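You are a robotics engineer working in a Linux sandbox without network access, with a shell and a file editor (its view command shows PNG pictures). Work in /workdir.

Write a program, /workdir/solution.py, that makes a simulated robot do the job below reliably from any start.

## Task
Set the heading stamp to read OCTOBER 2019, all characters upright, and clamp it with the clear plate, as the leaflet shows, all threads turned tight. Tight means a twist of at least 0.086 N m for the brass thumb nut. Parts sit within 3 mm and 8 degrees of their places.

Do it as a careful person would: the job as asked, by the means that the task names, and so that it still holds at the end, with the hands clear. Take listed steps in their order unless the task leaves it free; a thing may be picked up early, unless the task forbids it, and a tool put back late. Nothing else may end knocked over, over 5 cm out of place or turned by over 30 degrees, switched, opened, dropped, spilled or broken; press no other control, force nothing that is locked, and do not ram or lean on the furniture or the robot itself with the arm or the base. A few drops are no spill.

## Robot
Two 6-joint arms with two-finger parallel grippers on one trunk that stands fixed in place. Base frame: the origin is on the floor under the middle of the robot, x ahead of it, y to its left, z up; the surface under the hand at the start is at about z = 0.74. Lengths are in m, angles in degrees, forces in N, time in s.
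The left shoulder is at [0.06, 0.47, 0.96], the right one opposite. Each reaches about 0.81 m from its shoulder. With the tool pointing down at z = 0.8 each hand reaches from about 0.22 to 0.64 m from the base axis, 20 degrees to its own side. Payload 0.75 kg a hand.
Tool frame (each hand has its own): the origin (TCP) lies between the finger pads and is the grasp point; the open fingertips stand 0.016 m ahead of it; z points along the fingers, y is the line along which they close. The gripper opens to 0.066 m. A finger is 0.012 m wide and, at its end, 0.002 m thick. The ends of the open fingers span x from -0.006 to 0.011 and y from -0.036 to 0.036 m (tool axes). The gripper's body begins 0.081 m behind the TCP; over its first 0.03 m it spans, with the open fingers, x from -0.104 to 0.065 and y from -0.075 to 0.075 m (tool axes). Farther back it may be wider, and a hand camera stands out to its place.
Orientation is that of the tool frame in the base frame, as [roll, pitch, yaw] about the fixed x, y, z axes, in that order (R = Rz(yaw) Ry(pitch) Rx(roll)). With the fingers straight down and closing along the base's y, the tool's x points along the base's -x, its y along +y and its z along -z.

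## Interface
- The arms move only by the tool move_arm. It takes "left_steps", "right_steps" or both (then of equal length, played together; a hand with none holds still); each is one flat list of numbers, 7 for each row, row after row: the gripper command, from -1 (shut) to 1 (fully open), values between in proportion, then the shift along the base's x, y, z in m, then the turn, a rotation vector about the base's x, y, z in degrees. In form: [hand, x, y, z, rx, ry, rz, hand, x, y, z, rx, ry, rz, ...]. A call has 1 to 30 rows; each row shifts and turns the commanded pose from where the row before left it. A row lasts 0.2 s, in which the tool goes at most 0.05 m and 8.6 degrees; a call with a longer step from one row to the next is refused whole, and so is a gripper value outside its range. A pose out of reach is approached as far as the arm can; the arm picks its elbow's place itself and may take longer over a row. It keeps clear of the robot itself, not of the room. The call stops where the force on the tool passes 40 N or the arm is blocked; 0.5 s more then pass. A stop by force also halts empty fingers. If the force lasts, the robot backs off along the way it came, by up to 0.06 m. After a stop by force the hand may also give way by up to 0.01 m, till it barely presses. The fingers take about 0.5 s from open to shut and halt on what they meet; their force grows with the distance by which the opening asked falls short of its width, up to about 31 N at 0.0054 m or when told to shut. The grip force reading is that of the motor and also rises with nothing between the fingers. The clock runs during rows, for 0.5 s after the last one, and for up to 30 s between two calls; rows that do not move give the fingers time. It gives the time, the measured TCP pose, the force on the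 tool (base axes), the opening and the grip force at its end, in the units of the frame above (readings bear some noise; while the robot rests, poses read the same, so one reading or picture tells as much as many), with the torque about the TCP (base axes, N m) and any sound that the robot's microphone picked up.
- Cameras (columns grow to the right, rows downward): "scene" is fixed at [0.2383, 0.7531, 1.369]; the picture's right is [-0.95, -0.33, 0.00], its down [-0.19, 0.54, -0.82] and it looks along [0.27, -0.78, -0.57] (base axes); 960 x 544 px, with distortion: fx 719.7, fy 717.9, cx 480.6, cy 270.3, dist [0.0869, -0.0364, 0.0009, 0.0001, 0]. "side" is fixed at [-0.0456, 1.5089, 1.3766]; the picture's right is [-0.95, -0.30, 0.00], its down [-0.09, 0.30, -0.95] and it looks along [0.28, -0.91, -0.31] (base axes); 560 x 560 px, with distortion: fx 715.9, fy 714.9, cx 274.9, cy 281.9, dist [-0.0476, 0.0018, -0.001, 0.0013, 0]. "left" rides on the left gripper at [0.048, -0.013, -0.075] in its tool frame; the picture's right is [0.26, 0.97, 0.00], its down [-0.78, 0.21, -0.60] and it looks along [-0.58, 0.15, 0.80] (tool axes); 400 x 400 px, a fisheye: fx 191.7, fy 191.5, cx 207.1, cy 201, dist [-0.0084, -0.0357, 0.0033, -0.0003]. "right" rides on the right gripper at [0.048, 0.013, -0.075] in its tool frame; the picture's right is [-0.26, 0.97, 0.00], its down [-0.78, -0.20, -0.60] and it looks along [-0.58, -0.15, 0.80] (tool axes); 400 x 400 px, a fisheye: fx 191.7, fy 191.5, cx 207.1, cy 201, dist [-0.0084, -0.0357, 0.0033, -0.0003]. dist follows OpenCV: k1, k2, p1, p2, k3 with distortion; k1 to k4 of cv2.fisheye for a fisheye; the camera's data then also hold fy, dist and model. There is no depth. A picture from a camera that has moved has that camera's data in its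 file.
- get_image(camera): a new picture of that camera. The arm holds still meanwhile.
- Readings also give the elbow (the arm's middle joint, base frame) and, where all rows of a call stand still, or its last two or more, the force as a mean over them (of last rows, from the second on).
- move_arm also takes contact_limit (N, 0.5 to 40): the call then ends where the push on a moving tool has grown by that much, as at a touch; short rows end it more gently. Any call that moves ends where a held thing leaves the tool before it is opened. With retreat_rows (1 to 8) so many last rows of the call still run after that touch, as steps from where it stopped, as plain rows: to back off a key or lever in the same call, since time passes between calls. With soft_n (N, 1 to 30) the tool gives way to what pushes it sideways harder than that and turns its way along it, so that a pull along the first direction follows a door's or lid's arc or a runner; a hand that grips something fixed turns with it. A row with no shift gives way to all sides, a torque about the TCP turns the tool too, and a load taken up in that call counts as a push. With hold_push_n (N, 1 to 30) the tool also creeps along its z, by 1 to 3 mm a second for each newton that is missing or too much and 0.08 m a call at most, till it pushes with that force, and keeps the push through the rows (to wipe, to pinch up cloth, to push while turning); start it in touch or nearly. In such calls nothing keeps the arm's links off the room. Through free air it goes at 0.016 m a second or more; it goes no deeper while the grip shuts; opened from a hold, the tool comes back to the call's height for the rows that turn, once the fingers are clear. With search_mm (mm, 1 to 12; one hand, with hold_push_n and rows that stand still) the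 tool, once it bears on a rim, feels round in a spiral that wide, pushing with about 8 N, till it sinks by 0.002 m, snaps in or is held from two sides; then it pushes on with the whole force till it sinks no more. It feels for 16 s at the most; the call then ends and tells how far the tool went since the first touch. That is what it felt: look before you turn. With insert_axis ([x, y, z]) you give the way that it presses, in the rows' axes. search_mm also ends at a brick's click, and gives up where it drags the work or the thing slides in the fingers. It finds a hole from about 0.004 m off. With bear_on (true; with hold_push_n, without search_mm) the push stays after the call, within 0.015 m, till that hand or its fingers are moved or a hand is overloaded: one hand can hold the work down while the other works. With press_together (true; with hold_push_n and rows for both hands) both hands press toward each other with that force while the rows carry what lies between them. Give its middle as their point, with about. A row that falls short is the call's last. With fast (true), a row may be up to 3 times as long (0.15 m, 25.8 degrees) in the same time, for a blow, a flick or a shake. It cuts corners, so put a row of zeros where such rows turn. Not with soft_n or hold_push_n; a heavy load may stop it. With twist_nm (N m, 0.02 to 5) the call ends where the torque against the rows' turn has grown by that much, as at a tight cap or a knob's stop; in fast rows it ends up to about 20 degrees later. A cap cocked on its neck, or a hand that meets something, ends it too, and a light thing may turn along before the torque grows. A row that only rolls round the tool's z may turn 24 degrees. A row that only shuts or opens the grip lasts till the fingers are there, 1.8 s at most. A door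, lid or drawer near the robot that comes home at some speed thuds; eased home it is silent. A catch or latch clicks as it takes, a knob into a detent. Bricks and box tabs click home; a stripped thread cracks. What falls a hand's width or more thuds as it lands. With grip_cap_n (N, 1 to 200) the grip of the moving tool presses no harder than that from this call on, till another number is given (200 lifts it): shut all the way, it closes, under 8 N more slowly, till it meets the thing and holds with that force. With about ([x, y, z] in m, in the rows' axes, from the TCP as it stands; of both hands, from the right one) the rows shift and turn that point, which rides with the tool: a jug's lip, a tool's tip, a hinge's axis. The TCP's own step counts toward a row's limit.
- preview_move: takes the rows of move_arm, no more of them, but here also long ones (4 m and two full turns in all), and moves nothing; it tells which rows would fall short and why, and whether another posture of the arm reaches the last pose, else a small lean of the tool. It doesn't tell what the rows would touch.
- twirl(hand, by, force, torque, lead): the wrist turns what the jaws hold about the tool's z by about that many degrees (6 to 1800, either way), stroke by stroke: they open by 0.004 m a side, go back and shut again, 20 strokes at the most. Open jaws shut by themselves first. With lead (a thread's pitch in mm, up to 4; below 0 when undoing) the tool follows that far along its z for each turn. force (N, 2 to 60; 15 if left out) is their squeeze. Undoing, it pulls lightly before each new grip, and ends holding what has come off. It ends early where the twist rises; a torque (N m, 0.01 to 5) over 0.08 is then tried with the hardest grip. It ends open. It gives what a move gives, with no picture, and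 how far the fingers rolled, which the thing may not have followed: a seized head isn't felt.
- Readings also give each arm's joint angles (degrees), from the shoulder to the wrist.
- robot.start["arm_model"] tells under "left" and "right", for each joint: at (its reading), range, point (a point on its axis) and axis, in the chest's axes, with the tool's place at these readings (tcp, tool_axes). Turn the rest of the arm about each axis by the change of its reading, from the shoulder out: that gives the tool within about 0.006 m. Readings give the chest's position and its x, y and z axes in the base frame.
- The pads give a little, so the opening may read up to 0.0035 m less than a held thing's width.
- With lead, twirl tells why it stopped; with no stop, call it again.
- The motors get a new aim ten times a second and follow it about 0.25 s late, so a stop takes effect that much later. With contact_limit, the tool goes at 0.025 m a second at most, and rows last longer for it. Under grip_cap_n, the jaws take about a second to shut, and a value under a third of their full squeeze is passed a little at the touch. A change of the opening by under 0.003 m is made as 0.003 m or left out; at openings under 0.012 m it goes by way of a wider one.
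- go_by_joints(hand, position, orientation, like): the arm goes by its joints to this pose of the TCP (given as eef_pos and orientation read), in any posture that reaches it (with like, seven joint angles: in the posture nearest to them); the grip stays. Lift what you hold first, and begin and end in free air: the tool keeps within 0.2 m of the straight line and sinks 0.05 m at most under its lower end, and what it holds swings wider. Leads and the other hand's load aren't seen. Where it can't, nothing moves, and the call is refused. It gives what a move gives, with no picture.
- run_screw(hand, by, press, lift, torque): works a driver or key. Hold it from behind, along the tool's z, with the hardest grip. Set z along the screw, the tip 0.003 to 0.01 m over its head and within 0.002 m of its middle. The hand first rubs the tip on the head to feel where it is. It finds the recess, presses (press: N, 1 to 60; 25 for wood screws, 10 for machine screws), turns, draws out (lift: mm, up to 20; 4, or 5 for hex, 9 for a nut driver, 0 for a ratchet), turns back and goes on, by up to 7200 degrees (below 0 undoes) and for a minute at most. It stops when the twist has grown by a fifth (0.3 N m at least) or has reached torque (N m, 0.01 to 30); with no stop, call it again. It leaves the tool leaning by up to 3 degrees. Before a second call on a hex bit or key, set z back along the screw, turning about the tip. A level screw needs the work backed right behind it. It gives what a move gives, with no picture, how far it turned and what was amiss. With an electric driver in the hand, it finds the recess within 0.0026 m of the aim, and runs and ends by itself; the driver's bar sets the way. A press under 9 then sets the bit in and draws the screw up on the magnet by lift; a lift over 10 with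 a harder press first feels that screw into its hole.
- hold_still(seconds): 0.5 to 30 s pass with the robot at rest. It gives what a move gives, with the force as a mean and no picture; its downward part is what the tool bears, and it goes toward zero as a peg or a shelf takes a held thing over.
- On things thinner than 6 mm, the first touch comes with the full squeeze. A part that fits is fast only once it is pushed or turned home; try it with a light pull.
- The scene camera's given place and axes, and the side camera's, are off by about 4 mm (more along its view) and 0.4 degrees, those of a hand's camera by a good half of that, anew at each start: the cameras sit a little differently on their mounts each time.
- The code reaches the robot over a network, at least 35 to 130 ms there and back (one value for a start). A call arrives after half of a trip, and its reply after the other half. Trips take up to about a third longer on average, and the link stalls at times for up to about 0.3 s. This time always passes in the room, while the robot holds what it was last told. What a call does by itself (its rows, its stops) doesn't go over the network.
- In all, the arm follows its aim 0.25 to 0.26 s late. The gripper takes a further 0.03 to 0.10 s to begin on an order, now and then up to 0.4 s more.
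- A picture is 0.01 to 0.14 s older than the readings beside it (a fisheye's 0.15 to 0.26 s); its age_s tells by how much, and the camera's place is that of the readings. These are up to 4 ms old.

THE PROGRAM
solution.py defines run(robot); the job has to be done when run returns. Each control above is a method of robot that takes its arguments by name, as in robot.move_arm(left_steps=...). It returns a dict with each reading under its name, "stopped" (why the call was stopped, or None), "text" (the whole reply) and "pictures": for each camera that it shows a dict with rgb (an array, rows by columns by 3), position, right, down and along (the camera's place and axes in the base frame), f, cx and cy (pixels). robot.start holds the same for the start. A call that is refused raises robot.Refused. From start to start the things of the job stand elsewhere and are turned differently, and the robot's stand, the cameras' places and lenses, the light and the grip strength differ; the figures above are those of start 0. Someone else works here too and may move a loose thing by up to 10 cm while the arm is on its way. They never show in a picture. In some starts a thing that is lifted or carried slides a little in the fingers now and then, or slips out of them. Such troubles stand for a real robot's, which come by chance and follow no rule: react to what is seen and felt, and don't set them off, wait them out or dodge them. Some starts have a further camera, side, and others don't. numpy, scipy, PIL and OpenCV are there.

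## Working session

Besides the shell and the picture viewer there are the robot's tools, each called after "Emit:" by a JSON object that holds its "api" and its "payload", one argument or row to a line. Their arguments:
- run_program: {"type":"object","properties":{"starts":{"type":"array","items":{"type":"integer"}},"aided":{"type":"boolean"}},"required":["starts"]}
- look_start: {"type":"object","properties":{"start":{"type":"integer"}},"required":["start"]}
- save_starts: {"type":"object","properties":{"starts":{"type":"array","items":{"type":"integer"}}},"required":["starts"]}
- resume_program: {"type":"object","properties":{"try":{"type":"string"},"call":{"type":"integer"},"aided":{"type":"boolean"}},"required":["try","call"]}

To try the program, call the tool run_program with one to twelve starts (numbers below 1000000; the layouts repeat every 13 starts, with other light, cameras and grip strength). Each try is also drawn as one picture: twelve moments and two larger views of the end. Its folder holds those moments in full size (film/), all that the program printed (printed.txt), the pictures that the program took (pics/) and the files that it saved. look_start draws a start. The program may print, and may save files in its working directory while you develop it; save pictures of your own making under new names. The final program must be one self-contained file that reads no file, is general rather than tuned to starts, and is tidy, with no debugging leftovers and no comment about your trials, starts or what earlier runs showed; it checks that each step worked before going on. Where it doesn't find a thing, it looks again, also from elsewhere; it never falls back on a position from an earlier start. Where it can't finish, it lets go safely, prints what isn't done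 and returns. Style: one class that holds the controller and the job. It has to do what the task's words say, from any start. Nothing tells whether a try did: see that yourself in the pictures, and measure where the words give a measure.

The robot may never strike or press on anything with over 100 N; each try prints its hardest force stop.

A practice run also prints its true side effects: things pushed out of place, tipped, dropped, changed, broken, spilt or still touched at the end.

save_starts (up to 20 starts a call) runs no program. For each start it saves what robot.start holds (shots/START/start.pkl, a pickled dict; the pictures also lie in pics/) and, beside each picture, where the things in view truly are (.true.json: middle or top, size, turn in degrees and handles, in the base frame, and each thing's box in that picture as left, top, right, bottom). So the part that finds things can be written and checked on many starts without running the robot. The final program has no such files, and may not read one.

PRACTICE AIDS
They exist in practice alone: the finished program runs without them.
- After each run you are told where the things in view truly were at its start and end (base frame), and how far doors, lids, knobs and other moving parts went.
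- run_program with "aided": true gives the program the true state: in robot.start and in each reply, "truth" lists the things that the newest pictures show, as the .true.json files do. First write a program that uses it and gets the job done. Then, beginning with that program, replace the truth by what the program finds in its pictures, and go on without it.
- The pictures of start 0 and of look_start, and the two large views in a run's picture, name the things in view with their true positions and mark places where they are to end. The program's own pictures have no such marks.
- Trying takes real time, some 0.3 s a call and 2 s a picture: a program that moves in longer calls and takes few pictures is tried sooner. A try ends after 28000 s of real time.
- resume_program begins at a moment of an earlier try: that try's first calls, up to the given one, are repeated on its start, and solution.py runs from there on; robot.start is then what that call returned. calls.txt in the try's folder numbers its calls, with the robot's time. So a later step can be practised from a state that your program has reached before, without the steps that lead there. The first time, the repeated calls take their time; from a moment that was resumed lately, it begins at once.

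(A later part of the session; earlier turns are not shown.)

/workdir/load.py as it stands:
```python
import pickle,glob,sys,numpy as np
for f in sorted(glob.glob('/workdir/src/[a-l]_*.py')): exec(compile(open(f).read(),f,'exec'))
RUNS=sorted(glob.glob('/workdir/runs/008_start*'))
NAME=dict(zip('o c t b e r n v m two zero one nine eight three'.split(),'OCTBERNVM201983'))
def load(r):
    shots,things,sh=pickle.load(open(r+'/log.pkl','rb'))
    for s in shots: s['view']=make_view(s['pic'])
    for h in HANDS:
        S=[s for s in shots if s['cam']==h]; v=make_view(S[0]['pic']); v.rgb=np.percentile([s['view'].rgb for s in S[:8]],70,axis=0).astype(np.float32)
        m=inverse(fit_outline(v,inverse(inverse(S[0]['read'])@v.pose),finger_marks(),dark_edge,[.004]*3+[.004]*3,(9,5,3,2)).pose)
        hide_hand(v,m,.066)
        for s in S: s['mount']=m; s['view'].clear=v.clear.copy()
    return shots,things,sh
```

```bash
cd /workdir && cat src/m_motion.py src/n_world.py
```

```text
# ---------------------------------------------------------------- the robot at work

WORDS = "OCTOBER2019"
NEAR_EDGE = 0.195  # nothing is set down nearer to the robot
SAFE_LEVEL = TABLE + STUD_HEIGHT + 0.012
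GRIP_WIDTHS = {"peg": 0.016, "nut": 0.018, "plate": 0.016}
RUN_UP = deg([0.8, 2, -1.5, -2, -2, 2])  # joint travel before an exact move


class Setback(Exception):
    """A step has not worked."""


class StampSetter:
    """Drives the two arms and does the job."""

    def __init__(self, robot):
        self.robot, self.reply = robot, None
        self.stand = make_thing("stand", np.eye(4), [((-0.3, -0.7, 0), (0.165, 0.7, 0.84))])
        self.things, self.frame, self.old_tracks, self.lost_at, self.sweeps = [], None, [], None, 0
        self.arms = [SimpleNamespace(
            name=hand, shoulder=robot.start["arm_model"][hand]["point"][1] + np.round(robot.start["chest position"], 3),
            model=np.zeros(len(MODEL_SPREAD)), fingers=None, opening=FULL_OPENING,
            held=None, grip=None, parked=False) for hand in HANDS]
        self.take_readings(robot.start)
        for arm in self.arms:
            arm.aim = arm.q

    # ------------------------------------------------------------ moving

    def take_readings(self, reply):
        for arm in self.arms:
            axes = Rotation.from_euler("xyz", reply[arm.name + "_orientation"], degrees=True).as_matrix()
            arm.q = backward(arm.shoulder, pose(reply[arm.name + "_eef_pos"], axes))[0]
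            arm.width = reply[arm.name + "_gripper_width"]
        self.reply = reply
        return reply

    @staticmethod
    def tool(arm):
        return tool_at(arm, arm.q)

    @staticmethod
    def joints_for(arm, tool):
        return backward(arm.shoulder + arm.model[6:9], tool)[0] - arm.model[:6]

    @staticmethod
    def reaches(arm, tool, spare=0.0):
        q, distance = backward(arm.shoulder + arm.model[6:9], tool)
        return distance < WRIST_REACH - spare and np.all(q > JOINT_LOW) and np.all(q < JOINT_HIGH)

    def clearance(self, tools, points, but=()):
        """How near points that ride on the tool come to the things around; below zero if they meet the table."""
        points = np.vstack([apply(tool, points) for tool in tools])
        if points[:, 2].min() < TABLE:
            return points[:, 2].min() - TABLE
        low = points[points[:, 2] < SAFE_LEVEL + 0.02]
        gaps = [0.03]
        for thing in self.things + [self.stand]:
            near = points if thing.kind in ("leaflet", "stand") else low[norm(low[:, :2] - thing.pose[:2, 3]) < 0.15]
            if len(near) and thing not in but:
                gaps.append(distance_to(thing, near).min())
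        return min(gaps)

    @staticmethod
    def load_points(arm):
        """The hand and what it holds, in the tool's axes."""
        if arm.held is None:
            return hand_points(arm.opening)
        held = np.vstack([box_points(box, 0.02) for box in arm.held.boxes])
        return np.vstack([hand_points(arm.width), apply(inverse(arm.grip), held)])

    @staticmethod
    def grip_command(arm):
        return float(np.clip(2 * arm.opening / FULL_OPENING - 1, -1, 1))

    def follow(self, arm, path, rest=0, free=False):
        """Runs through joint readings; each joint is aimed ahead by what its friction swallows.

        After a move through free air, the joints are known to trail their aims by just that.
        """
        anchor, lead = arm.q, np.clip(arm.aim - arm.q, -STICKING_LEAD, STICKING_LEAD)
        run, rows, grip = np.zeros(6), [], self.grip_command(arm)
        for q in path:
            step = q - anchor
            moves, sign = np.abs(step) > deg(0.07), np.sign(step)
            lead = np.where(moves, sign * np.clip(sign * lead, SLIDING_LEAD, STICKING_LEAD), lead)
            run = np.where(moves, np.where(run * step > 0, run, 0) + step, run)
            anchor = np.where(moves, q, anchor)
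            before, after = forward(arm.shoulder, arm.aim), forward(arm.shoulder, q + lead)
            shift, turn = after[:3, 3] - before[:3, 3], spin_of(after[:3, :3] @ before[:3, :3].T)
            count = int(max(norm(shift) / 0.045, norm(turn) / deg(8.4))) + 1
            rows += [[grip, *(shift / count), *np.degrees(turn / count)]] * count
            arm.aim = q + lead
        rows += [[grip] + [0.0] * 6] * rest
        arm.parked = False
        for first in range(0, len(rows), 30):
            steps = [float(value) for row in rows[first:first + 30] for value in row]
            if self.take_readings(self.robot.move_arm(**{arm.name + "_steps": steps}))["stopped"]:
                arm.aim = arm.q
                raise Setback(f"the {arm.name} arm has stopped: {self.reply['stopped']}")
        if free:
            arm.aim = arm.q + np.where(np.abs(run) > 0.7 * np.abs(RUN_UP), np.sign(run) * SLIDING_LEAD, lead)

    def line(self, arm, q_from, goal, stride):
        """Joint readings along a straight line; the wrist turns the way its joints allow."""
        q_to, start = self.joints_for(arm, goal), tool_at(arm, q_from)
        turn = max(np.abs(q_to - q_from)[3:].max(), norm(spin_of(goal[:3, :3] @ start[:3, :3].T)))
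        count = int(max(norm(goal[:3, 3] - start[:3, 3]) / stride, turn / deg(7.5))) + 1
        path = []
        for share in np.arange(1, count + 1) / count:
            q = q_from + share * (q_to - q_from)
            tool = pose(start[:3, 3] + share * (goal[:3, 3] - start[:3, 3]), tool_at(arm, q)[:3, :3])
            straight = self.joints_for(arm, tool)
            path.append(straight if self.reaches(arm, tool, -0.003) and abs(straight[5] - q[5]) < 1 else q)
        return path

    def path_through(self, arm, goals, stride=0.04, start=None):
        path = [arm.q if start is None else start]
        for goal in goals:
            path += self.line(arm, path[-1], goal, stride)
        return path[1:]

    def move(self, arm, *goals, stride=0.04, **options):
        self.follow(arm, self.path_through(arm, goals, stride), **options)

    def above(self, arm, tool, level, points):
        """A pose within reach over the tool's in which no point of the hand lies under the level."""
        tool = shifted(tool, UP * max(0, level - apply(tool, points)[:, 2].min()))
        while not self.reaches(arm, tool, -0.003) and norm(tool[:2, 3] - arm.shoulder[:2]) > 0.5:
            tool = shifted(tool, 0.002 * unit((arm.shoulder - tool[:3, 3]) * [1, 1, 0]))
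        return tool

    def travel(self, arm, goal, rest=0):
        """Up, across on a way that is clear, and down; the other arm makes room first."""
        for other in self.arms:
            if other is not arm and not other.parked:
                self.park(other)
        self.cross(arm, goal, rest)

    def cross(self, arm, goal, rest=0):
        points, routes = self.load_points(arm), []
        for inward, rise in itertools.product((0, 0.07, 0.15), (0, 0.04, 0.1)):
            ends = [self.above(arm, tool, SAFE_LEVEL + rise, points) for tool in (self.tool(arm), goal)]
            pulled = [shifted(end, inward * unit((arm.shoulder - end[:3, 3]) * [1, 1, 0])) for end in ends if inward]
            lift = self.path_through(arm, ends[:1], 0.02)
            across = self.path_through(arm, pulled + ends[1:], start=lift[-1])
            tools = [tool_at(arm, q) for q in across]
            lowest = min(apply(tool, points)[:, 2].min() for tool in tools) - SAFE_LEVEL + 0.018
            routes.append((min(self.clearance(tools[:-1] or tools, points), lowest), lift + across))
            if routes[-1][0] > 0.01:
                break
        path = max(routes, key=lambda route: route[0])[1]
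        down = self.path_through(arm, [goal], 0.02, path[-1])
        self.follow(arm, path + path[-1:] * (len(down) > 1) + down, rest, free=True)

    def park(self, arm):
        self.cross(arm, pose([0.33, 0.95 * arm.shoulder[1], 0.98], pointing(0)))
        arm.parked = True

    def glide(self, arm, gate, *goals, rest=1, back=drawn_back):
        """Comes in to the gate, and without a halt on to the goals.

        Joints at rest break loose in jumps, so all of them take a run-up. A glide to the gate alone makes the next one exact.
        """
        q = self.joints_for(arm, gate)
        run = q - self.joints_for(arm, back(gate, 0.025))
        run = np.where(np.abs(run) > deg(0.2), np.sign(run), np.sign(RUN_UP)) * np.maximum(np.abs(run), np.abs(RUN_UP))
        path = [q - run * share for share in (1, 1, 0.8, 0.6, 0.4, 0.2, 0)]
        self.follow(arm, path + self.path_through(arm, goals, 0.005, q), rest, free=not goals)

    def hover(self, arm, tool, back=drawn_back):
        self.travel(arm, back(tool, 0.02))
        self.glide(arm, tool, rest=3, back=back)

    def feel_down(self, arm, force, width):
        """Lets the held thing feel round for its hole and pushes it in."""
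        self.take_readings(self.robot.move_arm(**{arm.name + "_steps": [-1.0, 0, 0, 0, 0, 0, 0] * 3},
                                               hold_push_n=force, search_mm=width, insert_axis=[0, 0, -1]))
        arm.aim = arm.q

    def set_opening(self, arm, opening, **options):
        arm.opening = opening
        self.take_readings(self.robot.move_arm(**{arm.name + "_steps": [self.grip_command(arm)] + [0.0] * 6}, **options))

    # ------------------------------------------------------------ looking

    def look_pose(self, arm, target, distance, turns=(0, 0.9, -0.9, 2.5, -2.5)):
        """A tool pose from which the hand camera looks down on the target, clear of the fingers."""
        options, points = [], self.load_points(arm)
        for lean, turn in itertools.product(deg(np.arange(0, 56, 5)), turns):
            axes = pointing(bearing(target - arm.shoulder), lean) @ about(2, turn)
            sight = axes @ unit(np.array([-0.18, 0, 1]))
            tool = pose(target - sight * distance - axes @ CAMERA_AT, axes)
            if self.reaches(arm, tool):
                options.append((np.arccos(-sight[2]) + 0.1 * abs(turn), tool))
        for _, tool in sorted(options, key=lambda option: option[0]):
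            if self.clearance([tool], points) > 0.012:
                return tool
        return None

    def nearest_arm(self, point):
        return min(self.arms, key=lambda arm: norm(arm.shoulder[:2] - point[:2]))

    def shoot(self, arm):
        view = make_view(self.robot.get_image(camera=arm.name)["pictures"][arm.name])
        if arm.fingers:
            hide_hand(view, mount_of(arm), arm.width)
        return SimpleNamespace(arm=arm, q=arm.q, view=view)

    @staticmethod
    def camera(shot):
        return tool_at(shot.arm, shot.q) @ mount_of(shot.arm)

    def sweep_poses(self, offset=0.0):
        """Arms and poses for pictures of the whole table."""
        for arm, ys in zip(self.arms, ((0.33, 0.18, 0.03), (-0.47, -0.32, -0.17, -0.02))):
            for row, y in enumerate(ys):
                for k, x in enumerate((0.3, 0.42, 0.54, 0.65)[::1 - 2 * (row % 2)]):
                    tool = self.look_pose(arm, np.array([x - offset / 2, y + offset, TABLE + 0.03]), 0.19, [0.45 * ((row + k) % 3 - 1)])
                    if tool is not None:
                        yield arm, tool

    def fit_fingers(self, shots):
        """Finds where each camera sits on its hand from the open fingers, which stay put in all its pictures."""
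        for arm in self.arms:
            own = [shot for shot in shots if shot.arm is arm]
            view = SimpleNamespace(**vars(own[0].view))
            view.rgb = np.float32(np.percentile([shot.view.rgb for shot in own], 70, axis=0))
            told = inverse(view.pose) @ forward(arm.shoulder, own[0].q)
            arm.fingers = fit_outline(view, told, finger_marks(), dark_edge, [0.004] * 6, (9, 5, 3, 2))
            for shot in own:
                hide_hand(shot.view, mount_of(arm), FULL_OPENING)

    def survey(self):
        """Finds all things and, from the labels, how the arms differ from their readings."""
        shots = []
        for arm, tool in self.sweep_poses():
            self.travel(arm, tool, rest=3)
            shots.append(self.shoot(arm))
        self.fit_fingers(shots)
        labels = [(shot, readings) for shot in shots for readings in find_labels(shot.view, self.camera(shot))]
        labels.sort(key=lambda label: norm(label[1][0].pose[:3, 3]))
        for shot, readings in labels:
            self.note_label(shot, readings, 0.04)
        self.recalibrate(0.003)
        self.things = find_furniture([(shot.view, self.camera(shot)) for shot in shots])
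        for shot, readings in labels:
            self.note_label(shot, readings)
        self.recalibrate()
        self.find_frame(shots)
        for shot in shots:
            self.note_loose(shot)

    def recalibrate(self, level_spread=0.0003):
        pegs = [peg for peg in self.things if peg.sightings and self.pocket_of(peg) is None]
        tracks = self.old_tracks + [(peg.pose[2, 3], peg.sightings) for peg in pegs]
        if tracks:
            places = calibrate(self.arms, [[(shot, readings[0].pose) for shot, readings in track] for _, track in tracks],
                               np.array([level for level, _ in tracks]), level_spread)
            for peg, place in zip(pegs, places[len(self.old_tracks):]):
                peg.pose[:2, 3] = place[:2, 3]

    def forget(self, thing):
        """Takes a thing out of the picture of the table; what was seen of it still serves the calibration."""
        if len(thing.sightings) > 1 and self.pocket_of(thing) is None:
            self.old_tracks.append((thing.pose[2, 3], thing.sightings))
        thing.sightings = []
        self.things = [other for other in self.things if other is not thing]

    def note_label(self, shot, readings, same_glyph_within=0.012):
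        camera, label = self.camera(shot), readings[0]
        seen = camera @ label.pose
        racked = any(distance_to(rack, [*seen[:2, 3], TABLE + 0.01]) < 0 for rack in self.things if rack.kind == "rack")
        framed = self.frame is not None and distance_to(self.frame, [*seen[:2, 3], TABLE + 0.01]) < 0
        level = TABLE + PEG_HEIGHT + RACK_FLOOR * racked + LEDGE * framed
        place = standing(on_level(camera, label.pose[:3, 3], level), yaw_of(seen), level)
        near = [(gap, peg) for peg in self.things if peg.glyph and (gap := norm(peg.pose[:2, 3] - place[:2, 3]))
                < (same_glyph_within if peg.glyph == label.glyph else 0.012)]
        gap, peg = min(near, key=lambda item: item[0]) if near else (0, None)
        distance = norm(label.pose[:3, 3])
        if peg is None:
            peg = make_thing("peg", place, votes={})
        elif distance < 0.16 and same_glyph_within < 0.02 and (
                gap > 0.004 or abs(wrap(yaw_of(place) - yaw_of(peg.pose), np.pi / 2)) > deg(8)):
            self.forget(peg)
            peg = make_thing("peg", place, votes={})
        if peg not in self.things:
            self.things.append(peg)
        peg.sightings = peg.sightings + [(shot, readings)]
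        self.vote(peg, camera, readings, place if distance < max(0.16, peg.distance) else peg.pose)
        peg.distance, peg.shot = min(distance, peg.distance), shot

    @staticmethod
    def vote(peg, camera, readings, place):
        """Adds a picture's say on a peg's glyph and on which way is up; votes count quarter turns from its pose."""
        def quarters(yaw):
            return round((yaw - yaw_of(peg.pose)) / (np.pi / 2)) % 4

        weight = (0.15 / norm(readings[0].pose[:3, 3])) ** 5
        for key, score in {(reading.glyph, quarters(yaw_of(camera @ reading.pose))): reading.score
                           for reading in readings[::-1]}.items():
            peg.votes[key] = peg.votes.get(key, 0) + weight * max(0, score - readings[0].score + 0.1)
        peg.glyph, turn = max(peg.votes, key=peg.votes.get)
        peg.votes = {(glyph, (quarter - turn) % 4): vote for (glyph, quarter), vote in peg.votes.items()}
        peg.pose = place @ pose([0, 0, 0], about(2, (turn - quarters(yaw_of(place))) * np.pi / 2))

    def note_loose(self, shot):
        camera = self.camera(shot)
        known = [thing for thing in self.things if thing.glyph or thing.kind in ("rack", "leaflet", "frame")]
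        for found in find_loose(shot.view, camera, known):
            found.distance, found.shot = norm(found.pose[:3, 3] - camera[:3, 3]) + 0.1 * (not found.sure), shot
            same = [thing for thing in self.things if thing.kind == found.kind and not thing.glyph
                    and norm(middle_of(thing) - middle_of(found)) < 0.014]
            if not same:
                self.things.append(found)
            elif found.distance < max(0.18, same[0].distance):
                vars(same[0]).update(vars(found))
            else:
                same[0].shot = shot

    def look(self, arm):
        shot = self.shoot(arm)
        for readings in find_labels(shot.view, self.camera(shot)):
            self.note_label(shot, readings)
        self.note_loose(shot)
        return shot

    def look_at(self, arm, point, distance=0.14, turns=(0, 0.9, -0.9, 2.5, -2.5)):
        for farther in (0, 0.03, 0.06):
            tool = self.look_pose(arm, point, distance + farther, turns)
            if tool is not None:
                arm.opening = FULL_OPENING if arm.held is None else 0.0
                self.travel(arm, tool, rest=3)
                return self.look(arm)
        return None

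    def confirm(self, thing):
        """Takes a close look at a thing, if need be from several sides; forgets it if it is not there."""
        point = middle_of(thing) if is_lying(thing) else thing.pose[:3, 3]
        for turns in ((0, 0.9, -0.9, 2.5, -2.5), (1.6, 2.6), (-1.6, -2.6)):
            shot = self.look_at(self.nearest_arm(point), point, turns=turns)
            if thing not in self.things:
                return False
            if shot and thing.shot is shot and thing.sure:
                return True
        self.forget(thing)
        self.lost_at = point
        return False

    # ------------------------------------------------------------ the frame

    def pocket_pose(self, k):
        return self.frame.pose @ pose([*POCKETS[k], PEG_HEIGHT + LEDGE])

    def pocket_of(self, thing):
        if self.frame is None or not thing.glyph:
            return None
        gaps = norm(apply(inverse(self.frame.pose), thing.pose[:3, 3])[:2] - POCKETS)
        return int(np.argmin(gaps)) if gaps.min() < 0.007 else None

    def is_set(self, peg):
        k = self.pocket_of(peg)
        return k is not None and peg.glyph == WORDS[k] and abs(wrap(yaw_of(peg.pose) - yaw_of(self.frame.pose))) < deg(10)

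    def riders(self):
        """The things that move along with the frame."""
        return [thing for thing in self.things if thing is not self.frame and thing.kind in ("peg", "plate", "nut")
                and np.all(np.abs(apply(inverse(self.frame.pose), thing.pose[:3, 3])[:2]) < [0.098, 0.033])]

    def frame_fits(self, shot, guesses):
        """Fits of the frame to a picture, the best first."""
        camera, arm = self.camera(shot), shot.arm
        held = [make_thing(arm.held.kind, self.tool(arm) @ inverse(arm.grip))] if arm.held else []
        pegs = [thing for thing in self.things if thing.glyph]
        view = without(shot.view, camera, pegs + [thing for thing in held if thing.kind != "plate"])
        fits = [fit_frame(view, camera, guess @ pose([shift, 0, 0])) for guess in guesses]
        return sorted((fit for fit in fits if fit.hits > 50 and fit.score > 0.5), key=lambda fit: -fit.hits * fit.score)

    def put_frame(self, place):
        if self.frame is None:
            self.frame = make_thing("frame", place)
            self.things.append(self.frame)
        for thing in self.riders():
            thing.pose = place @ inverse(self.frame.pose) @ thing.pose
        self.frame.pose = place

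    def find_frame(self, shots):
        fits = [fit for shot in shots for guess in frame_guesses(shot.view, self.camera(shot))
                for fit in self.frame_fits(shot, [guess @ pose([shift, 0, 0]) for shift in (0, -PITCH, PITCH)])]
        if fits:
            self.put_frame(max(fits, key=lambda fit: fit.hits * fit.score).pose)
        return bool(fits)

    def check_frame(self, shot):
        """Corrects the frame's pose from a picture; tells whether it shows there."""
        fits = self.frame_fits(shot, [self.frame.pose])
        if fits:
            print("   frame", fits[0].hits, round(fits[0].score, 2), np.round((inverse(self.frame.pose) @ fits[0].pose)[:2, 3] * 1e3, 1),
                  round(np.degrees(wrap(yaw_of(fits[0].pose) - yaw_of(self.frame.pose))), 2))
            self.put_frame(fits[0].pose)
        return bool(fits)

    def relocate_frame(self, arm):
        """Looks for the frame from above, near where it was and then all over the table."""
        for distance, turns in ((0.2, (0, 0.9, -0.9)), (0.26, (1.6, -1.6)), (0.3, (0, 0.9, -0.9))):
            tool = self.look_pose(arm, self.frame.pose[:3, 3], distance, turns)
            if tool is not None:
                self.travel(arm, tool, rest=3)
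                shot = self.shoot(arm)
                if self.find_frame([shot]) or self.check_frame(shot):
                    return
        raise Setback("the frame is not where it was")
```

```bash
cd /workdir && cat src/o_skills.py src/p_job.py src/z_dev.py; cat build.sh resume.sh lg.sh off.py show.py t17.py; ls runs
```

```text
    # ------------------------------------------------------------ planning

    def strain(self, arm, tool):
        """How awkward a pose is for an arm: by the hand's lean, by stretch and by roll; infinite out of reach."""
        if not (self.reaches(arm, tool) and self.reaches(arm, raised(tool, 0.04), -0.003)):
            return np.inf
        q, reach = backward(arm.shoulder, tool)
        return lean_of(tool) + 15 * max(0, reach - 0.575) + 0.02 * abs(q[5])

    def room_for(self, arm, thing, place, grip):
        """How clear the open hand keeps of other things on its way to this grip, or None if it can't get there."""
        tool = place @ grip
        if lean_of(tool) > deg(58) or not self.reaches(arm, tool):
            return None
        way = [drawn_back(tool, distance) for distance in (0, 0.015, 0.04)]
        gap = self.clearance(way, hand_points(GRIP_WIDTHS[thing.kind] + 0.01), [thing])
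        return gap if gap > -0.0015 else None

    def ways_to_take(self, thing, options):
        """(cost, arm, grip) of those options in which a thing can be taken where it is, the best first."""
        ways = [(cost + self.strain(arm, thing.pose @ grip) + 150 * max(0, 0.006 - gap), arm, grip)
                for cost, arm, grip in options if (gap := self.room_for(arm, thing, thing.pose, grip)) is not None]
        return sorted((way for way in ways if way[0] < np.inf), key=lambda way: way[0])

    def ways_to_mount(self, kind, goals):
        """(cost, arm, grip) of the easier ways to bring a kind of thing to one of the goals."""
        ways = [(min(self.strain(arm, goal @ grip) for goal in goals), arm, grip) for arm in self.arms for grip in final_grips(kind)]
        best = min(way[0] for way in ways)
        return [way for way in ways if way[0] < best + 0.25]

    def free_spots(self, thing, near):
        """Places on the table with room all round for a thing, those nearest to a point first."""
        spots = flat_grid(0.16, 0.42, 0.02).reshape(-1, 3) + [0.38, 0, TABLE + 0.005]
        others = [other for other in self.things if other is not thing]
        room = np.min([distance_to(other, spots) for other in others] + [spots[:, 0] - NEAR_EDGE + 0.015], 0)
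        spots = spots[room > (0.045 if thing.kind == "plate" else 0.035)]
        return spots[np.argsort(norm(spots[:, :2] - near[:2]))]

    def place_for(self, arm, thing, grip, put, spots, useful):
        """The first pose on these spots in which an arm can set a thing down, and which is useful."""
        body = np.vstack([box_points(box, 0.02) for box in thing.boxes])
        lean = lean_of(put(spots[0], 0) @ grip)
        spots = spots[norm(spots[:, :2] - arm.shoulder[:2]) < WRIST_REACH - 0.012 + WRIST_TO_TCP * np.sin(lean)]
        for spot, yaw in itertools.product(spots[:120 * (lean < deg(58))], deg(np.arange(0, 360, 30))):
            place = put(spot, yaw)
            if (self.reaches(arm, place @ grip, 0.012) and abs(self.joints_for(arm, place @ grip)[3]) < 0.7
                    and useful(place) and (self.room_for(arm, thing, place, grip) or 0) > 0.008
                    and self.clearance([raised(place, 0.001)], body, [thing]) > 0.012
                    and apply(place, body)[:, 0].min() > NEAR_EDGE):
                return place
        return None

    def stopover(self, thing, mounts, near):
        """An arm, a grip and a place on the table from which a thing can go on to be mounted."""
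        def mountable(place):
            return any(self.reaches(arm, place @ grip, 0.01) and (self.room_for(arm, thing, place, grip) or 0) > 0.004
                       for _, arm, grip in sorted(mounts, key=lambda way: way[0])[:6])

        def can_stand_up(place):
            return any(lean_of(grip) < deg(58) and self.reaches(arm, place @ grip, 0.04) and self.room_for(arm, thing, place, grip)
                       for arm in self.arms for grip in grips)

        grips, spots = carrying_grips(thing), self.free_spots(thing, near)
        ways = self.ways_to_take(thing, [(0, arm, grip) for arm in self.arms for grip in grips])
        for put, useful in [(functools.partial(upright, thing.kind), mountable)] + [(lying, can_stand_up)] * is_lying(thing):
            for _, arm, grip in [way for way in ways if lean_of(put(near, 0) @ way[2]) < deg(58)][:10]:
                place = self.place_for(arm, thing, grip, put, spots, useful)
                if place is not None:
                    return arm, grip, place
        raise Setback(f"no way to take the {thing.kind} is free")

    # ------------------------------------------------------------ taking and setting down

    def take(self, arm, thing, grip):
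        """Looks at a thing once more from just above, and grips it."""
        planned, hover = thing.pose.copy(), drawn_back(thing.pose @ grip, 0.04)
        oblique = lean_of(hover) > deg(21)
        if oblique and not self.confirm(thing):
            raise Setback(f"the {thing.kind} isn't where it was")
        arm.opening = FULL_OPENING
        self.hover(arm, hover)
        if not oblique and self.look(arm) is not thing.shot and not (thing in self.things and self.confirm(thing)):
            raise Setback(f"the {thing.kind} isn't where it was")
        turn = wrap(yaw_of(thing.pose @ inverse(planned)), np.pi if thing.kind == "plate" else 2 * np.pi)
        room = self.room_for(arm, thing, thing.pose @ inverse(thing.pose) @ planned, grip)
        if norm(thing.pose[:3, 3] - planned[:3, 3]) > 0.008 or abs(turn) > deg(10) or room is None:
            raise Setback(f"things have moved around the {thing.kind}")
        if norm(self.tool(arm)[:3, 3] - hover[:3, 3]) > 0.01:
            arm.opening = FULL_OPENING
            self.hover(arm, hover)
        thing.pose = pose(thing.pose[:3, 3], about(2, turn) @ planned[:3, :3])
        tool, width = thing.pose @ grip, GRIP_WIDTHS[thing.kind]
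        wide = arm.opening = width + float(np.clip(2 * room + 0.004, 0.009, 0.016))
        self.descend(arm, tool)
        self.set_opening(arm, 0.0)
        print("   took", arm.name, thing.kind, thing.glyph, "width", arm.width, "lean", round(np.degrees(lean_of(tool))), "room", round(room, 3))
        if not width - 0.004 < arm.width < width + 0.002:
            self.set_opening(arm, wide)
            self.move(arm, drawn_back(self.tool(arm), 0.04), stride=0.01)
            thing.distance = 1.0
            raise Setback(f"the fingers have missed the {thing.kind}")
        self.forget(thing)
        arm.held, arm.grip = thing, self.squeezed(thing, grip, inverse(thing.pose) @ self.tool(arm))

    @staticmethod
    def squeezed(thing, planned, reached):
        """The grip once the pads have centred a thing and laid its faces to theirs."""
        off = inverse(planned) @ reached
        turn = spin_of(off[:3, :3]) * [0, 1, thing.kind == "plate"]
        return planned @ pose(PAD + (apply(off, PAD) - PAD) * [1, 0, 1], spin(turn)) @ pose(-PAD)

    def descend(self, arm, tool):
        for _ in range(3):
            self.glide(arm, drawn_back(tool, 0.018), tool)
            miss = apply(self.tool(arm), PAD) - apply(tool, PAD)
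            print("   descended", np.round(miss * 1e3, 1))
            if norm(miss) < 0.003:
                return
            self.move(arm, drawn_back(tool, 0.03), stride=0.008)
            self.glide(arm, drawn_back(tool, 0.018))
        raise Setback("the fingers don't get down to their grip")

    def release(self, arm, place):
        thing, arm.held = arm.held, None
        thing.pose, thing.distance = place, 1.0
        self.things.append(thing)
        self.set_opening(arm, GRIP_WIDTHS[thing.kind] + 0.012)
        self.move(arm, drawn_back(self.tool(arm), 0.03), stride=0.008)

    def set_down(self, arm, place):
        tool = place @ arm.grip
        self.travel(arm, raised(tool, 0.02))
        self.glide(arm, raised(tool, 0.008), back=raised)
        self.glide(arm, raised(tool, 0.008), raised(tool, -0.0015), back=raised)
        reached = self.tool(arm) @ inverse(arm.grip)
        print("   set down", np.round(place[:2, 3], 3), np.round((reached[:3, 3] - place[:3, 3]) * 1e3, 1))
        if arm.held.kind == "peg" and not arm.held.glyph and place[2, 2] > 0.5:
            arm.held.glyph, arm.held.votes = "?", {}
        self.release(arm, pose([*reached[:2, 3], place[2, 3]], place[:3, :3]))

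    def fetch(self, thing, goals):
        """Takes a thing in a grip in which it can be mounted and gives the arm, or brings it a step nearer to that."""
        mounts = self.ways_to_mount(thing.kind, goals)
        for _, arm, grip in [] if is_lying(thing) else self.ways_to_take(thing, mounts)[:1]:
            self.take(arm, thing, grip)
            return arm
        if not is_lying(thing) or self.confirm(thing):
            arm, grip, place = self.stopover(thing, mounts, goals[0][:3, 3])
            self.take(arm, thing, grip)
            self.set_down(arm, place)
            if thing.glyph == "?" or is_lying(thing):
                self.confirm(thing)
        return None

    def empty_hand(self, arm):
        """After a setback: sets down what the hand still holds, or notes where it has lost it."""
        thing, here = arm.held, self.tool(arm)[:3, 3]
        self.set_opening(arm, 0.0)
        if arm.width < 0.004:
            arm.held, self.lost_at = None, here
            return
        put = lying if thing.kind == "peg" and lean_of(arm.grip) > deg(58) else functools.partial(upright, thing.kind)
        place = self.place_for(arm, thing, arm.grip, put, self.free_spots(thing, here), lambda place: True)
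        if place is None:
            raise Setback(f"there is no room to set the {thing.kind} down")
        self.set_down(arm, place)
        self.confirm(thing)

    def look_for(self, found):
        """Looks round where a thing was last missed, then all over the table, till found() gives something."""
        ring = [] if self.lost_at is None else [(0, 0), (-0.08, 0), (0, 0.09), (0.08, 0), (0, -0.09)]
        for shift in ring:
            point = np.r_[self.lost_at[:2] + shift, TABLE + 0.02]
            self.look_at(self.nearest_arm(point), point, 0.2)
            if found():
                return
        self.lost_at, self.sweeps = None, self.sweeps + 1
        for arm, tool in self.sweep_poses(0.05 * (self.sweeps % 3 - 1)):
            arm.opening = FULL_OPENING
            self.travel(arm, tool, rest=3)
            self.look(arm)
            if found():
                return
        raise Setback("a part can't be found")

    # ------------------------------------------------------------ pegs

    def insert(self, arm, k):
        def goal(height):
            return raised(self.pocket_pose(k), height - LEDGE) @ arm.grip

        def foot():
            return apply(inverse(self.pocket_pose(k)) @ self.tool(arm) @ inverse(arm.grip), -PEG_HEIGHT * UP) + (PEG_HEIGHT + LEDGE) * UP

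        self.move(arm, drawn_back(self.tool(arm), 0.03), stride=0.01, rest=3)
        self.shoot(arm)
        gate = PEG_HEIGHT + 0.006
        self.hover(arm, goal(gate), raised)
        for attempt in range(5):
            shot = self.shoot(arm)
            if not self.check_frame(shot):
                self.relocate_frame(arm)
                self.hover(arm, goal(gate), raised)
            self.glide(arm, goal(gate), goal(0.007), back=raised)
            print("   peck", k, round(np.degrees(lean_of(self.tool(arm)))), np.round(foot() * 1e3, 1), self.reply[arm.name + "_wrist_force"])
            if foot()[2] > 0.0095:
                t = self.reply["time_s"]
                self.feel_down(arm, 8, 3)
                print("   search", np.round(foot() * 1e3, 1), round(self.reply["time_s"] - t), (self.reply["stopped"] or "")[:70])
            else:
                self.move(arm, raised(self.tool(arm), -foot()[2] - 0.001), stride=0.004)
                print("   seated", np.round(foot() * 1e3, 1), self.reply[arm.name + "_wrist_force"])
            if foot()[2] < 0.0045:
                self.shoot(arm)
                self.release(arm, self.pocket_pose(k))
                return
            self.move(arm, goal(gate + 0.01), stride=0.008)
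            self.glide(arm, goal(gate), rest=3, back=raised)
        raise Setback("the peg won't go into its pocket")

    def pegs_for(self, glyph):
        """The pegs that may show a glyph: those read so, then doubtful ones, then those on their sides."""
        def say(peg):
            return max([0] + [vote for key, vote in peg.votes.items() if key[0] == glyph]) / max([1e-9, *peg.votes.values()])

        loose = [peg for peg in self.things if peg.kind == "peg" and not self.is_set(peg)]
        read = [peg for peg in loose if peg.glyph == glyph or peg.glyph and (not peg.votes or say(peg) > 0.3 and peg.distance > 0.16)]
        return (sorted(read, key=lambda peg: (peg.glyph != glyph, -say(peg)))
                + sorted((peg for peg in loose if not peg.glyph), key=lambda peg: not peg.sure))

    def set_peg(self, k):
        if not self.pegs_for(WORDS[k]):
            self.look_for(lambda: self.pegs_for(WORDS[k]))
        peg = self.pegs_for(WORDS[k])[0]
        if peg.glyph not in (None, WORDS[k]):
            self.confirm(peg)
        elif arm := self.fetch(peg, [self.pocket_pose(k)]):
            self.insert(arm, k)

    # ------------------------------------------------------------ the job

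    def pocket_done(self, k):
        return any(self.pocket_of(peg) == k and self.is_set(peg) for peg in self.things)

    def achieve(self, done, step, tries):
        """Repeats a step till it is done; after each setback the hands are emptied."""
        for _ in range(tries):
            if done():
                return
            try:
                for arm in self.arms:
                    if arm.held:
                        self.empty_hand(arm)
                step()
            except Setback as setback:
                print("SETBACK", setback)
        if not done():
            raise Setback("given up")

    def run(self):
        self.survey()
        self.report()
        for k in range(len(WORDS)):
            print("peg", k, WORDS[k], self.reply["time_s"])
            self.achieve(lambda: self.pocket_done(k), lambda: self.set_peg(k), 8)
            self.recalibrate()
        for arm in self.arms:
            self.park(arm)

    def report(self):
        print(" | ".join(f"{thing.glyph or thing.kind} {thing.pose[0, 3]:.3f} {thing.pose[1, 3]:.3f} {np.degrees(yaw_of(thing.pose)):.0f}" for thing in self.things))


def run(robot):
    StampSetter(robot).run()


import pickle, traceback, builtins, base64, zlib, io
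builtins.Thing = Thing; Thing.__module__ = 'builtins'
SNAP = None
class _P(pickle.Pickler):
    def persistent_id(self, o): return 1 if isinstance(o, np.ndarray) and o.size > 100000 else None
class _U(pickle.Unpickler):
    def persistent_load(self, i): return None
class _Counted:
    def __init__(s, r): s.r = r; s.n = 0; s.start = r.start; s.Refused = r.Refused
    def __getattr__(s, name):
        def g(*a, **k):
            s.n += 1; s.last = getattr(s.r, name)(*a, **k); return s.last
        return g
def run(robot):
    robot = _Counted(robot); log = []; snaps = {}
    if SNAP:
        s = StampSetter.__new__(StampSetter); robot.n, state = _U(io.BytesIO(zlib.decompress(base64.b64decode(SNAP)))).load()
        vars(s).update(state); s.robot = robot; s.survey = lambda: None
    else:
        s = StampSetter(robot)
    shoot = s.shoot
    globals()['print'] = lambda *a: builtins.print('[%d]' % robot.n, *a, file=open('log.txt', 'a'))
    def logged(arm):
        shot = shoot(arm)
        log.append(dict(call=robot.n, hand=arm.name, q=arm.q, view=SimpleNamespace(**{**vars(shot.view), 'rgb': np.uint8(shot.view.rgb)}), truth=robot.last.get('truth'), width=arm.width, grip=arm.grip,
                        held=arm.held and arm.held.kind, glyph=arm.held and arm.held.glyph, tool=s.tool(arm), mount=arm.fingers and mount_of(arm),
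                        things=[(t.kind, t.glyph, t.pose.copy(), t.boxes) for t in s.things]))
        return shot
    s.shoot = logged
    def snap():
        f = io.BytesIO(); _P(f).dump((robot.n, {k: v for k, v in vars(s).items() if k != 'robot' and not callable(v)} | {'reply': {k: v for k, v in s.reply.items() if k != 'pictures'}}))
        snaps[robot.n] = base64.b64encode(zlib.compress(f.getvalue())).decode()
    for name in ('bring_frame', 'set_peg', 'set_plate', 'set_nut'):
        def wrapf(f):
            def g(*a):
                snap(); return f(*a)
            return g
        if hasattr(s, name): setattr(s, name, wrapf(getattr(s, name)))
    try:
        globals().get('experiment', StampSetter.run)(s)
    except Exception:
        print(traceback.format_exc())
    snap()
    pickle.dump(log, open('log.pkl', 'wb')); pickle.dump(snaps, open('snaps.pkl', 'wb'))
#!/bin/bash
cd /workdir; cat src/[a-e]_*.py src/[m-p]_*.py $@ > solution.py; python3 -m pyflakes solution.py 2>/dev/null; python3 -c "import ast;ast.parse(open('solution.py').read())"; wc -l solution.py
#!/bin/bash
# resume.sh run_dir call [extra files]
cd /workdir; python3 - "$1" "$2" <<'P'
import pickle,sys
S=pickle.load(open('runs/'+sys.argv[1]+'/snaps.pkl','rb')); print(sorted(S))
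open('/tmp/snap.py','w').write('\nSNAP = %r\n'%S[int(sys.argv[2])])
P
./build.sh src/z_dev.py /tmp/snap.py ${@:3}
#!/bin/bash
# lg.sh run pattern
for d in runs/$1*; do echo "== $d"; grep -E "$2" $d/log.txt | sed 's/  */ /g; s/\[ /[/g; s/ \]/]/g' | cut -c1-${3:-110} | uniq | head -${4:-40}; done
import pickle,base64,zlib,io,builtins,sys,time
exec(open('solution.py').read())
def state(run,call=None):
    S=pickle.load(open('runs/%s/snaps.pkl'%run,'rb'))
    n,st=_U(io.BytesIO(zlib.decompress(base64.b64decode(S[call or max(S)])))).load()
    s=StampSetter.__new__(StampSetter); vars(s).update(st); return s
import sys,builtins,pickle
exec(open('load.py').read()); builtins.Thing=Thing
from plot import sheet
def draw(im,view,pts,col,z,off):
    for p in project(view,pts): cv2.circle(im,tuple(np.int32(((p+.5)*z-.5-off)*4)),3,col,-1,cv2.LINE_AA,2)
def edges(box):
    c=corners_of(box); return np.vstack([np.linspace(a,b,int(norm(a-b)/.002)+2) for a,b in itertools.combinations(c,2) if (a!=b).sum()==1])
def crop(e,z=3,win=(110,50,310,250),over=True):
    v=e['view']; im=cv2.resize(v.rgb,None,fx=z,fy=z,interpolation=cv2.INTER_CUBIC)[win[1]*z:win[3]*z,win[0]*z:win[2]*z].copy(); off=np.array(win[:2])*z
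    if over and e['mount'] is not None:
        cam=e['tool']@e['mount']
        for kind,g,P,boxes in e['things']:
            if kind=='frame':
                draw(im,v,apply(inverse(cam)@P,np.vstack([FRAME_RIM]+MOUTHS)[:,:3]),(255,0,0),z,off)
                draw(im,v,apply(inverse(cam)@P,[(x+.003*np.cos(a),.003*np.sin(a),STUD_HEIGHT) for x in(-STUD_X,STUD_X) for a in np.arange(8)*np.pi/4]),(255,0,255),z,off)
        if e['held']:
            for b in BODIES[e['held']]: draw(im,v,apply(inverse(e['mount'])@inverse(e['grip']),edges(np.array(b))),(0,0,255),z,off)
    cv2.putText(im,str(e['call']),(5,20),0,.6,(255,255,0),2); return im
if __name__=='__main__':
    L=pickle.load(open('runs/%s/log.pkl'%sys.argv[1],'rb')); calls=[int(c) for c in sys.argv[2].split(',')]
    z=int(sys.argv[3]) if len(sys.argv)>3 else 2; win=eval(sys.argv[4]) if len(sys.argv)>4 else (110,70,310,270); over=len(sys.argv)<6
    sheet([crop(e,z,win,over) for c in calls for e in L if e['call']==c],max(1,1300//(z*(win[2]-win[0]))),'a')
import pickle,builtins,sys,glob
exec(open('/workdir/load.py').read()); builtins.Thing=Thing
for r in sorted(glob.glob('runs/%s*'%sys.argv[1])):
    out=[]
    for e in pickle.load(open(r+'/log.pkl','rb')):
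        if e['held']=='peg' and e['truth']:
            P=e['tool']@inverse(e['grip']); c=apply(P,[0,0,-.0165])
            t=min(e['truth'],key=lambda t:norm(np.array(t['centre'])-c)); d=(np.array(t['centre'])-c)*1e3
            out.append('%d%s %.0f,%.0f,%.0f t%d'%(e['call'],e['glyph'],*d,t['tilt']))
    print(r,' | '.join(out))
002_start0
003_start0
004_start0
005_start0
006_start1
006_start4
007_start13
007_start15
007_start16
007_start18
007_start19
007_start20
007_start21
007_start22
007_start23
007_start24
007_start25
008_start26
008_start27
008_start30
008_start31
008_start32
008_start34
008_start38
011_start0
011_start2
012_start0
012_start1
012_start2
012_start4
013_start0
013_start2
013_start3
013_start5
014_start5
015_start0
016_start0
017_start0
017_start1
017_start2
017_start3
017_start5
017_start7
```

View /workdir/start0/pics/000_scene.png

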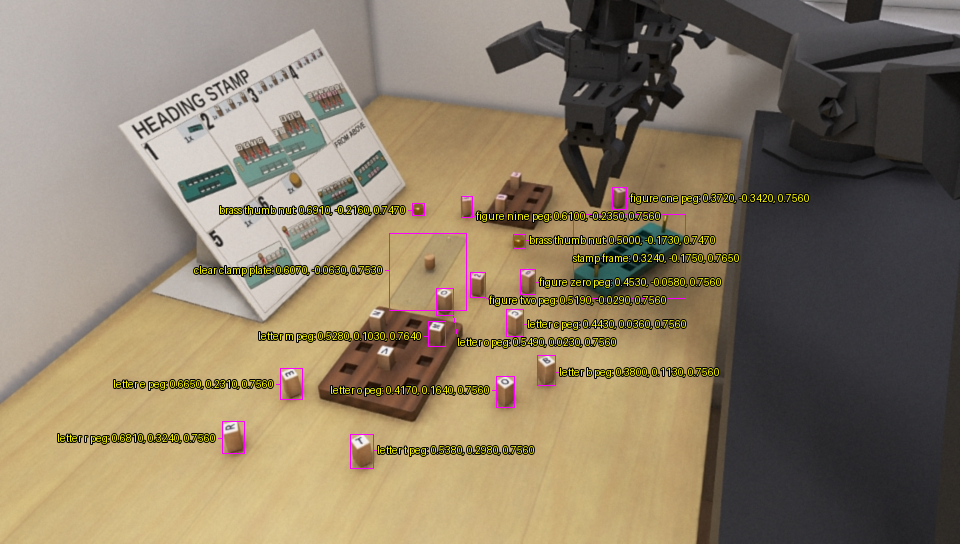

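View /workdir/view/a.png

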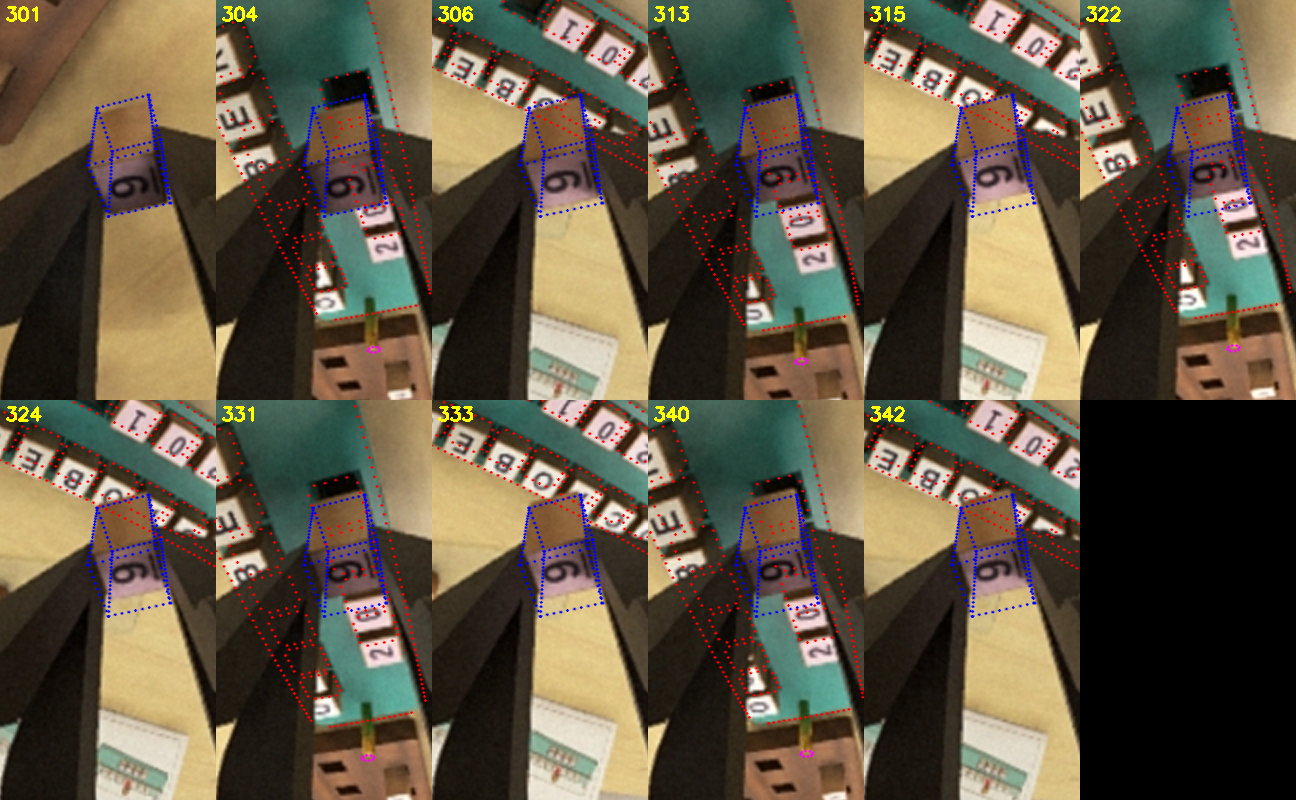

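```bash
cd /workdir && python3 - <<'P'
import json,glob
t=json.load(open(sorted(glob.glob('shots/0/pics/*scene*.true.json')+glob.glob('shots/0/*scene*.true.json'))[0]))
for x in (t if isinstance(t,list) else t.get('things',t)):
    if 'peg' not in x['name'] or 'O' in x['name']: print(x)
P
cat ed.py calls.py st.py plot.py; ls runs/017_start0 runs/017_start0/film; cat runs/017_start0/printed.txt | head
```

```text
{'name': 'stamp frame', 'centre': [0.324, -0.175, 0.765], 'size': [0.196, 0.066, 0.05], 'yaw': -116.0, 'tilt': 0, 'foot_top_z': [0.74, 0.79], 'box': [573, 214, 685, 298]}
{'name': 'clear clamp plate', 'centre': [0.607, -0.063, 0.753], 'size': [0.19, 0.056, 0.026], 'yaw': 92.0, 'tilt': 0, 'foot_top_z': [0.74, 0.766], 'box': [389, 233, 466, 310]}
{'name': 'brass thumb nut', 'centre': [0.5, -0.173, 0.747], 'size': [0.019, 0.018, 0.014], 'yaw': -3.0, 'tilt': 0, 'foot_top_z': [0.74, 0.754], 'box': [513, 234, 525, 248]}
{'name': 'brass thumb nut', 'centre': [0.691, -0.216, 0.747], 'size': [0.019, 0.018, 0.014], 'yaw': 139.0, 'tilt': 0, 'foot_top_z': [0.74, 0.754], 'box': [412, 203, 424, 215]}

def sub(path, old, new, count=1):
    path='/workdir/src/'+path; s=open(path).read(); assert old in s, (path, old); open(path,'w').write(s.replace(old,new,count))
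def between(path, a, b, new):
    path='/workdir/src/'+path; s=open(path).read(); i=s.index(a); j=s.index(b,i+1) if b else len(s); open(path,'w').write(s[:i]+new+s[j:])
import pickle,builtins,sys
exec(open('/workdir/load.py').read()); builtins.Thing=Thing
L=pickle.load(open('/workdir/runs/%s/log.pkl'%sys.argv[1],'rb'))
print(','.join(str(e['call']) for e in L if eval(sys.argv[2],dict(e))))
import pickle,base64,zlib,io,builtins,sys
exec(open('solution.py').read())
S=pickle.load(open('runs/%s/snaps.pkl'%sys.argv[1],'rb')); print(sorted(S))
n,st=_U(io.BytesIO(zlib.decompress(base64.b64decode(S[max(S)])))).load()
print('\n'.join(l for l in st['reply']['text'].split('\n') if not l.startswith('chest') and (len(sys.argv)<3 or l.startswith(sys.argv[2]))))
import numpy as np,cv2
def panel(series,title='',size=(420,300),xl=None,yl=None):
    W,H=size; im=np.full((H,W,3),255,np.uint8)
    X=np.concatenate([np.asarray(s[0],float) for s in series]);Y=np.concatenate([np.asarray(s[1],float) for s in series])
    xl=xl or (np.percentile(X,.2),np.percentile(X,99.8)); yl=yl or (np.percentile(Y,.2),np.percentile(Y,99.8))
    f=lambda x,y:(int(40+(x-xl[0])/(xl[1]-xl[0]+1e-12)*(W-50)),int(H-20-(y-yl[0])/(yl[1]-yl[0]+1e-12)*(H-40)))
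    for k in range(5):
        x=xl[0]+(xl[1]-xl[0])*k/4;y=yl[0]+(yl[1]-yl[0])*k/4
        cv2.line(im,f(x,yl[0]),f(x,yl[1]),(225,)*3);cv2.line(im,f(xl[0],y),f(xl[1],y),(225,)*3)
        cv2.putText(im,'%.3g'%x,(f(x,0)[0]-14,H-5),0,.35,(0,0,0));cv2.putText(im,'%.3g'%y,(1,f(0,y)[1]+3),0,.35,(0,0,0))
    cols=[(220,0,0),(0,0,230),(0,150,0),(200,120,0),(150,0,150),(0,150,150),(90,90,90),(0,0,0)]
    for i,s in enumerate(series):
        p=[f(np.clip(x,-1e3,1e3),np.clip(y,-1e3,1e3)) for x,y in zip(s[0],s[1])]
        for q in p: cv2.circle(im,q,1,cols[i%8],-1)
        if len(s)>2: cv2.polylines(im,[np.array(p)],False,cols[i%8])
    cv2.putText(im,title,(45,13),0,.45,(0,0,0)); return im
def sheet(ims,n,name):
    ims=[np.clip(i,0,255).astype(np.uint8) for i in ims]
    while len(ims)%n: ims.append(np.zeros_like(ims[0]))
    cv2.imwrite('/workdir/view/'+name+'.png',np.vstack([np.hstack(ims[i:i+n]) for i in range(0,len(ims),n)])[...,::-1])
runs/017_start0:
calls.txt
film
film.png
log.pkl
log.txt
pics
printed.txt
snaps.pkl
solution.py

runs/017_start0/film:
00_0s.png
01_23s.png
02_48s.png
03_81s.png
04_144s.png
05_190s.png
06_244s.png
07_310s.png
08_392s.png
09_540s.png
10_665s.png
11_788s.png
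```

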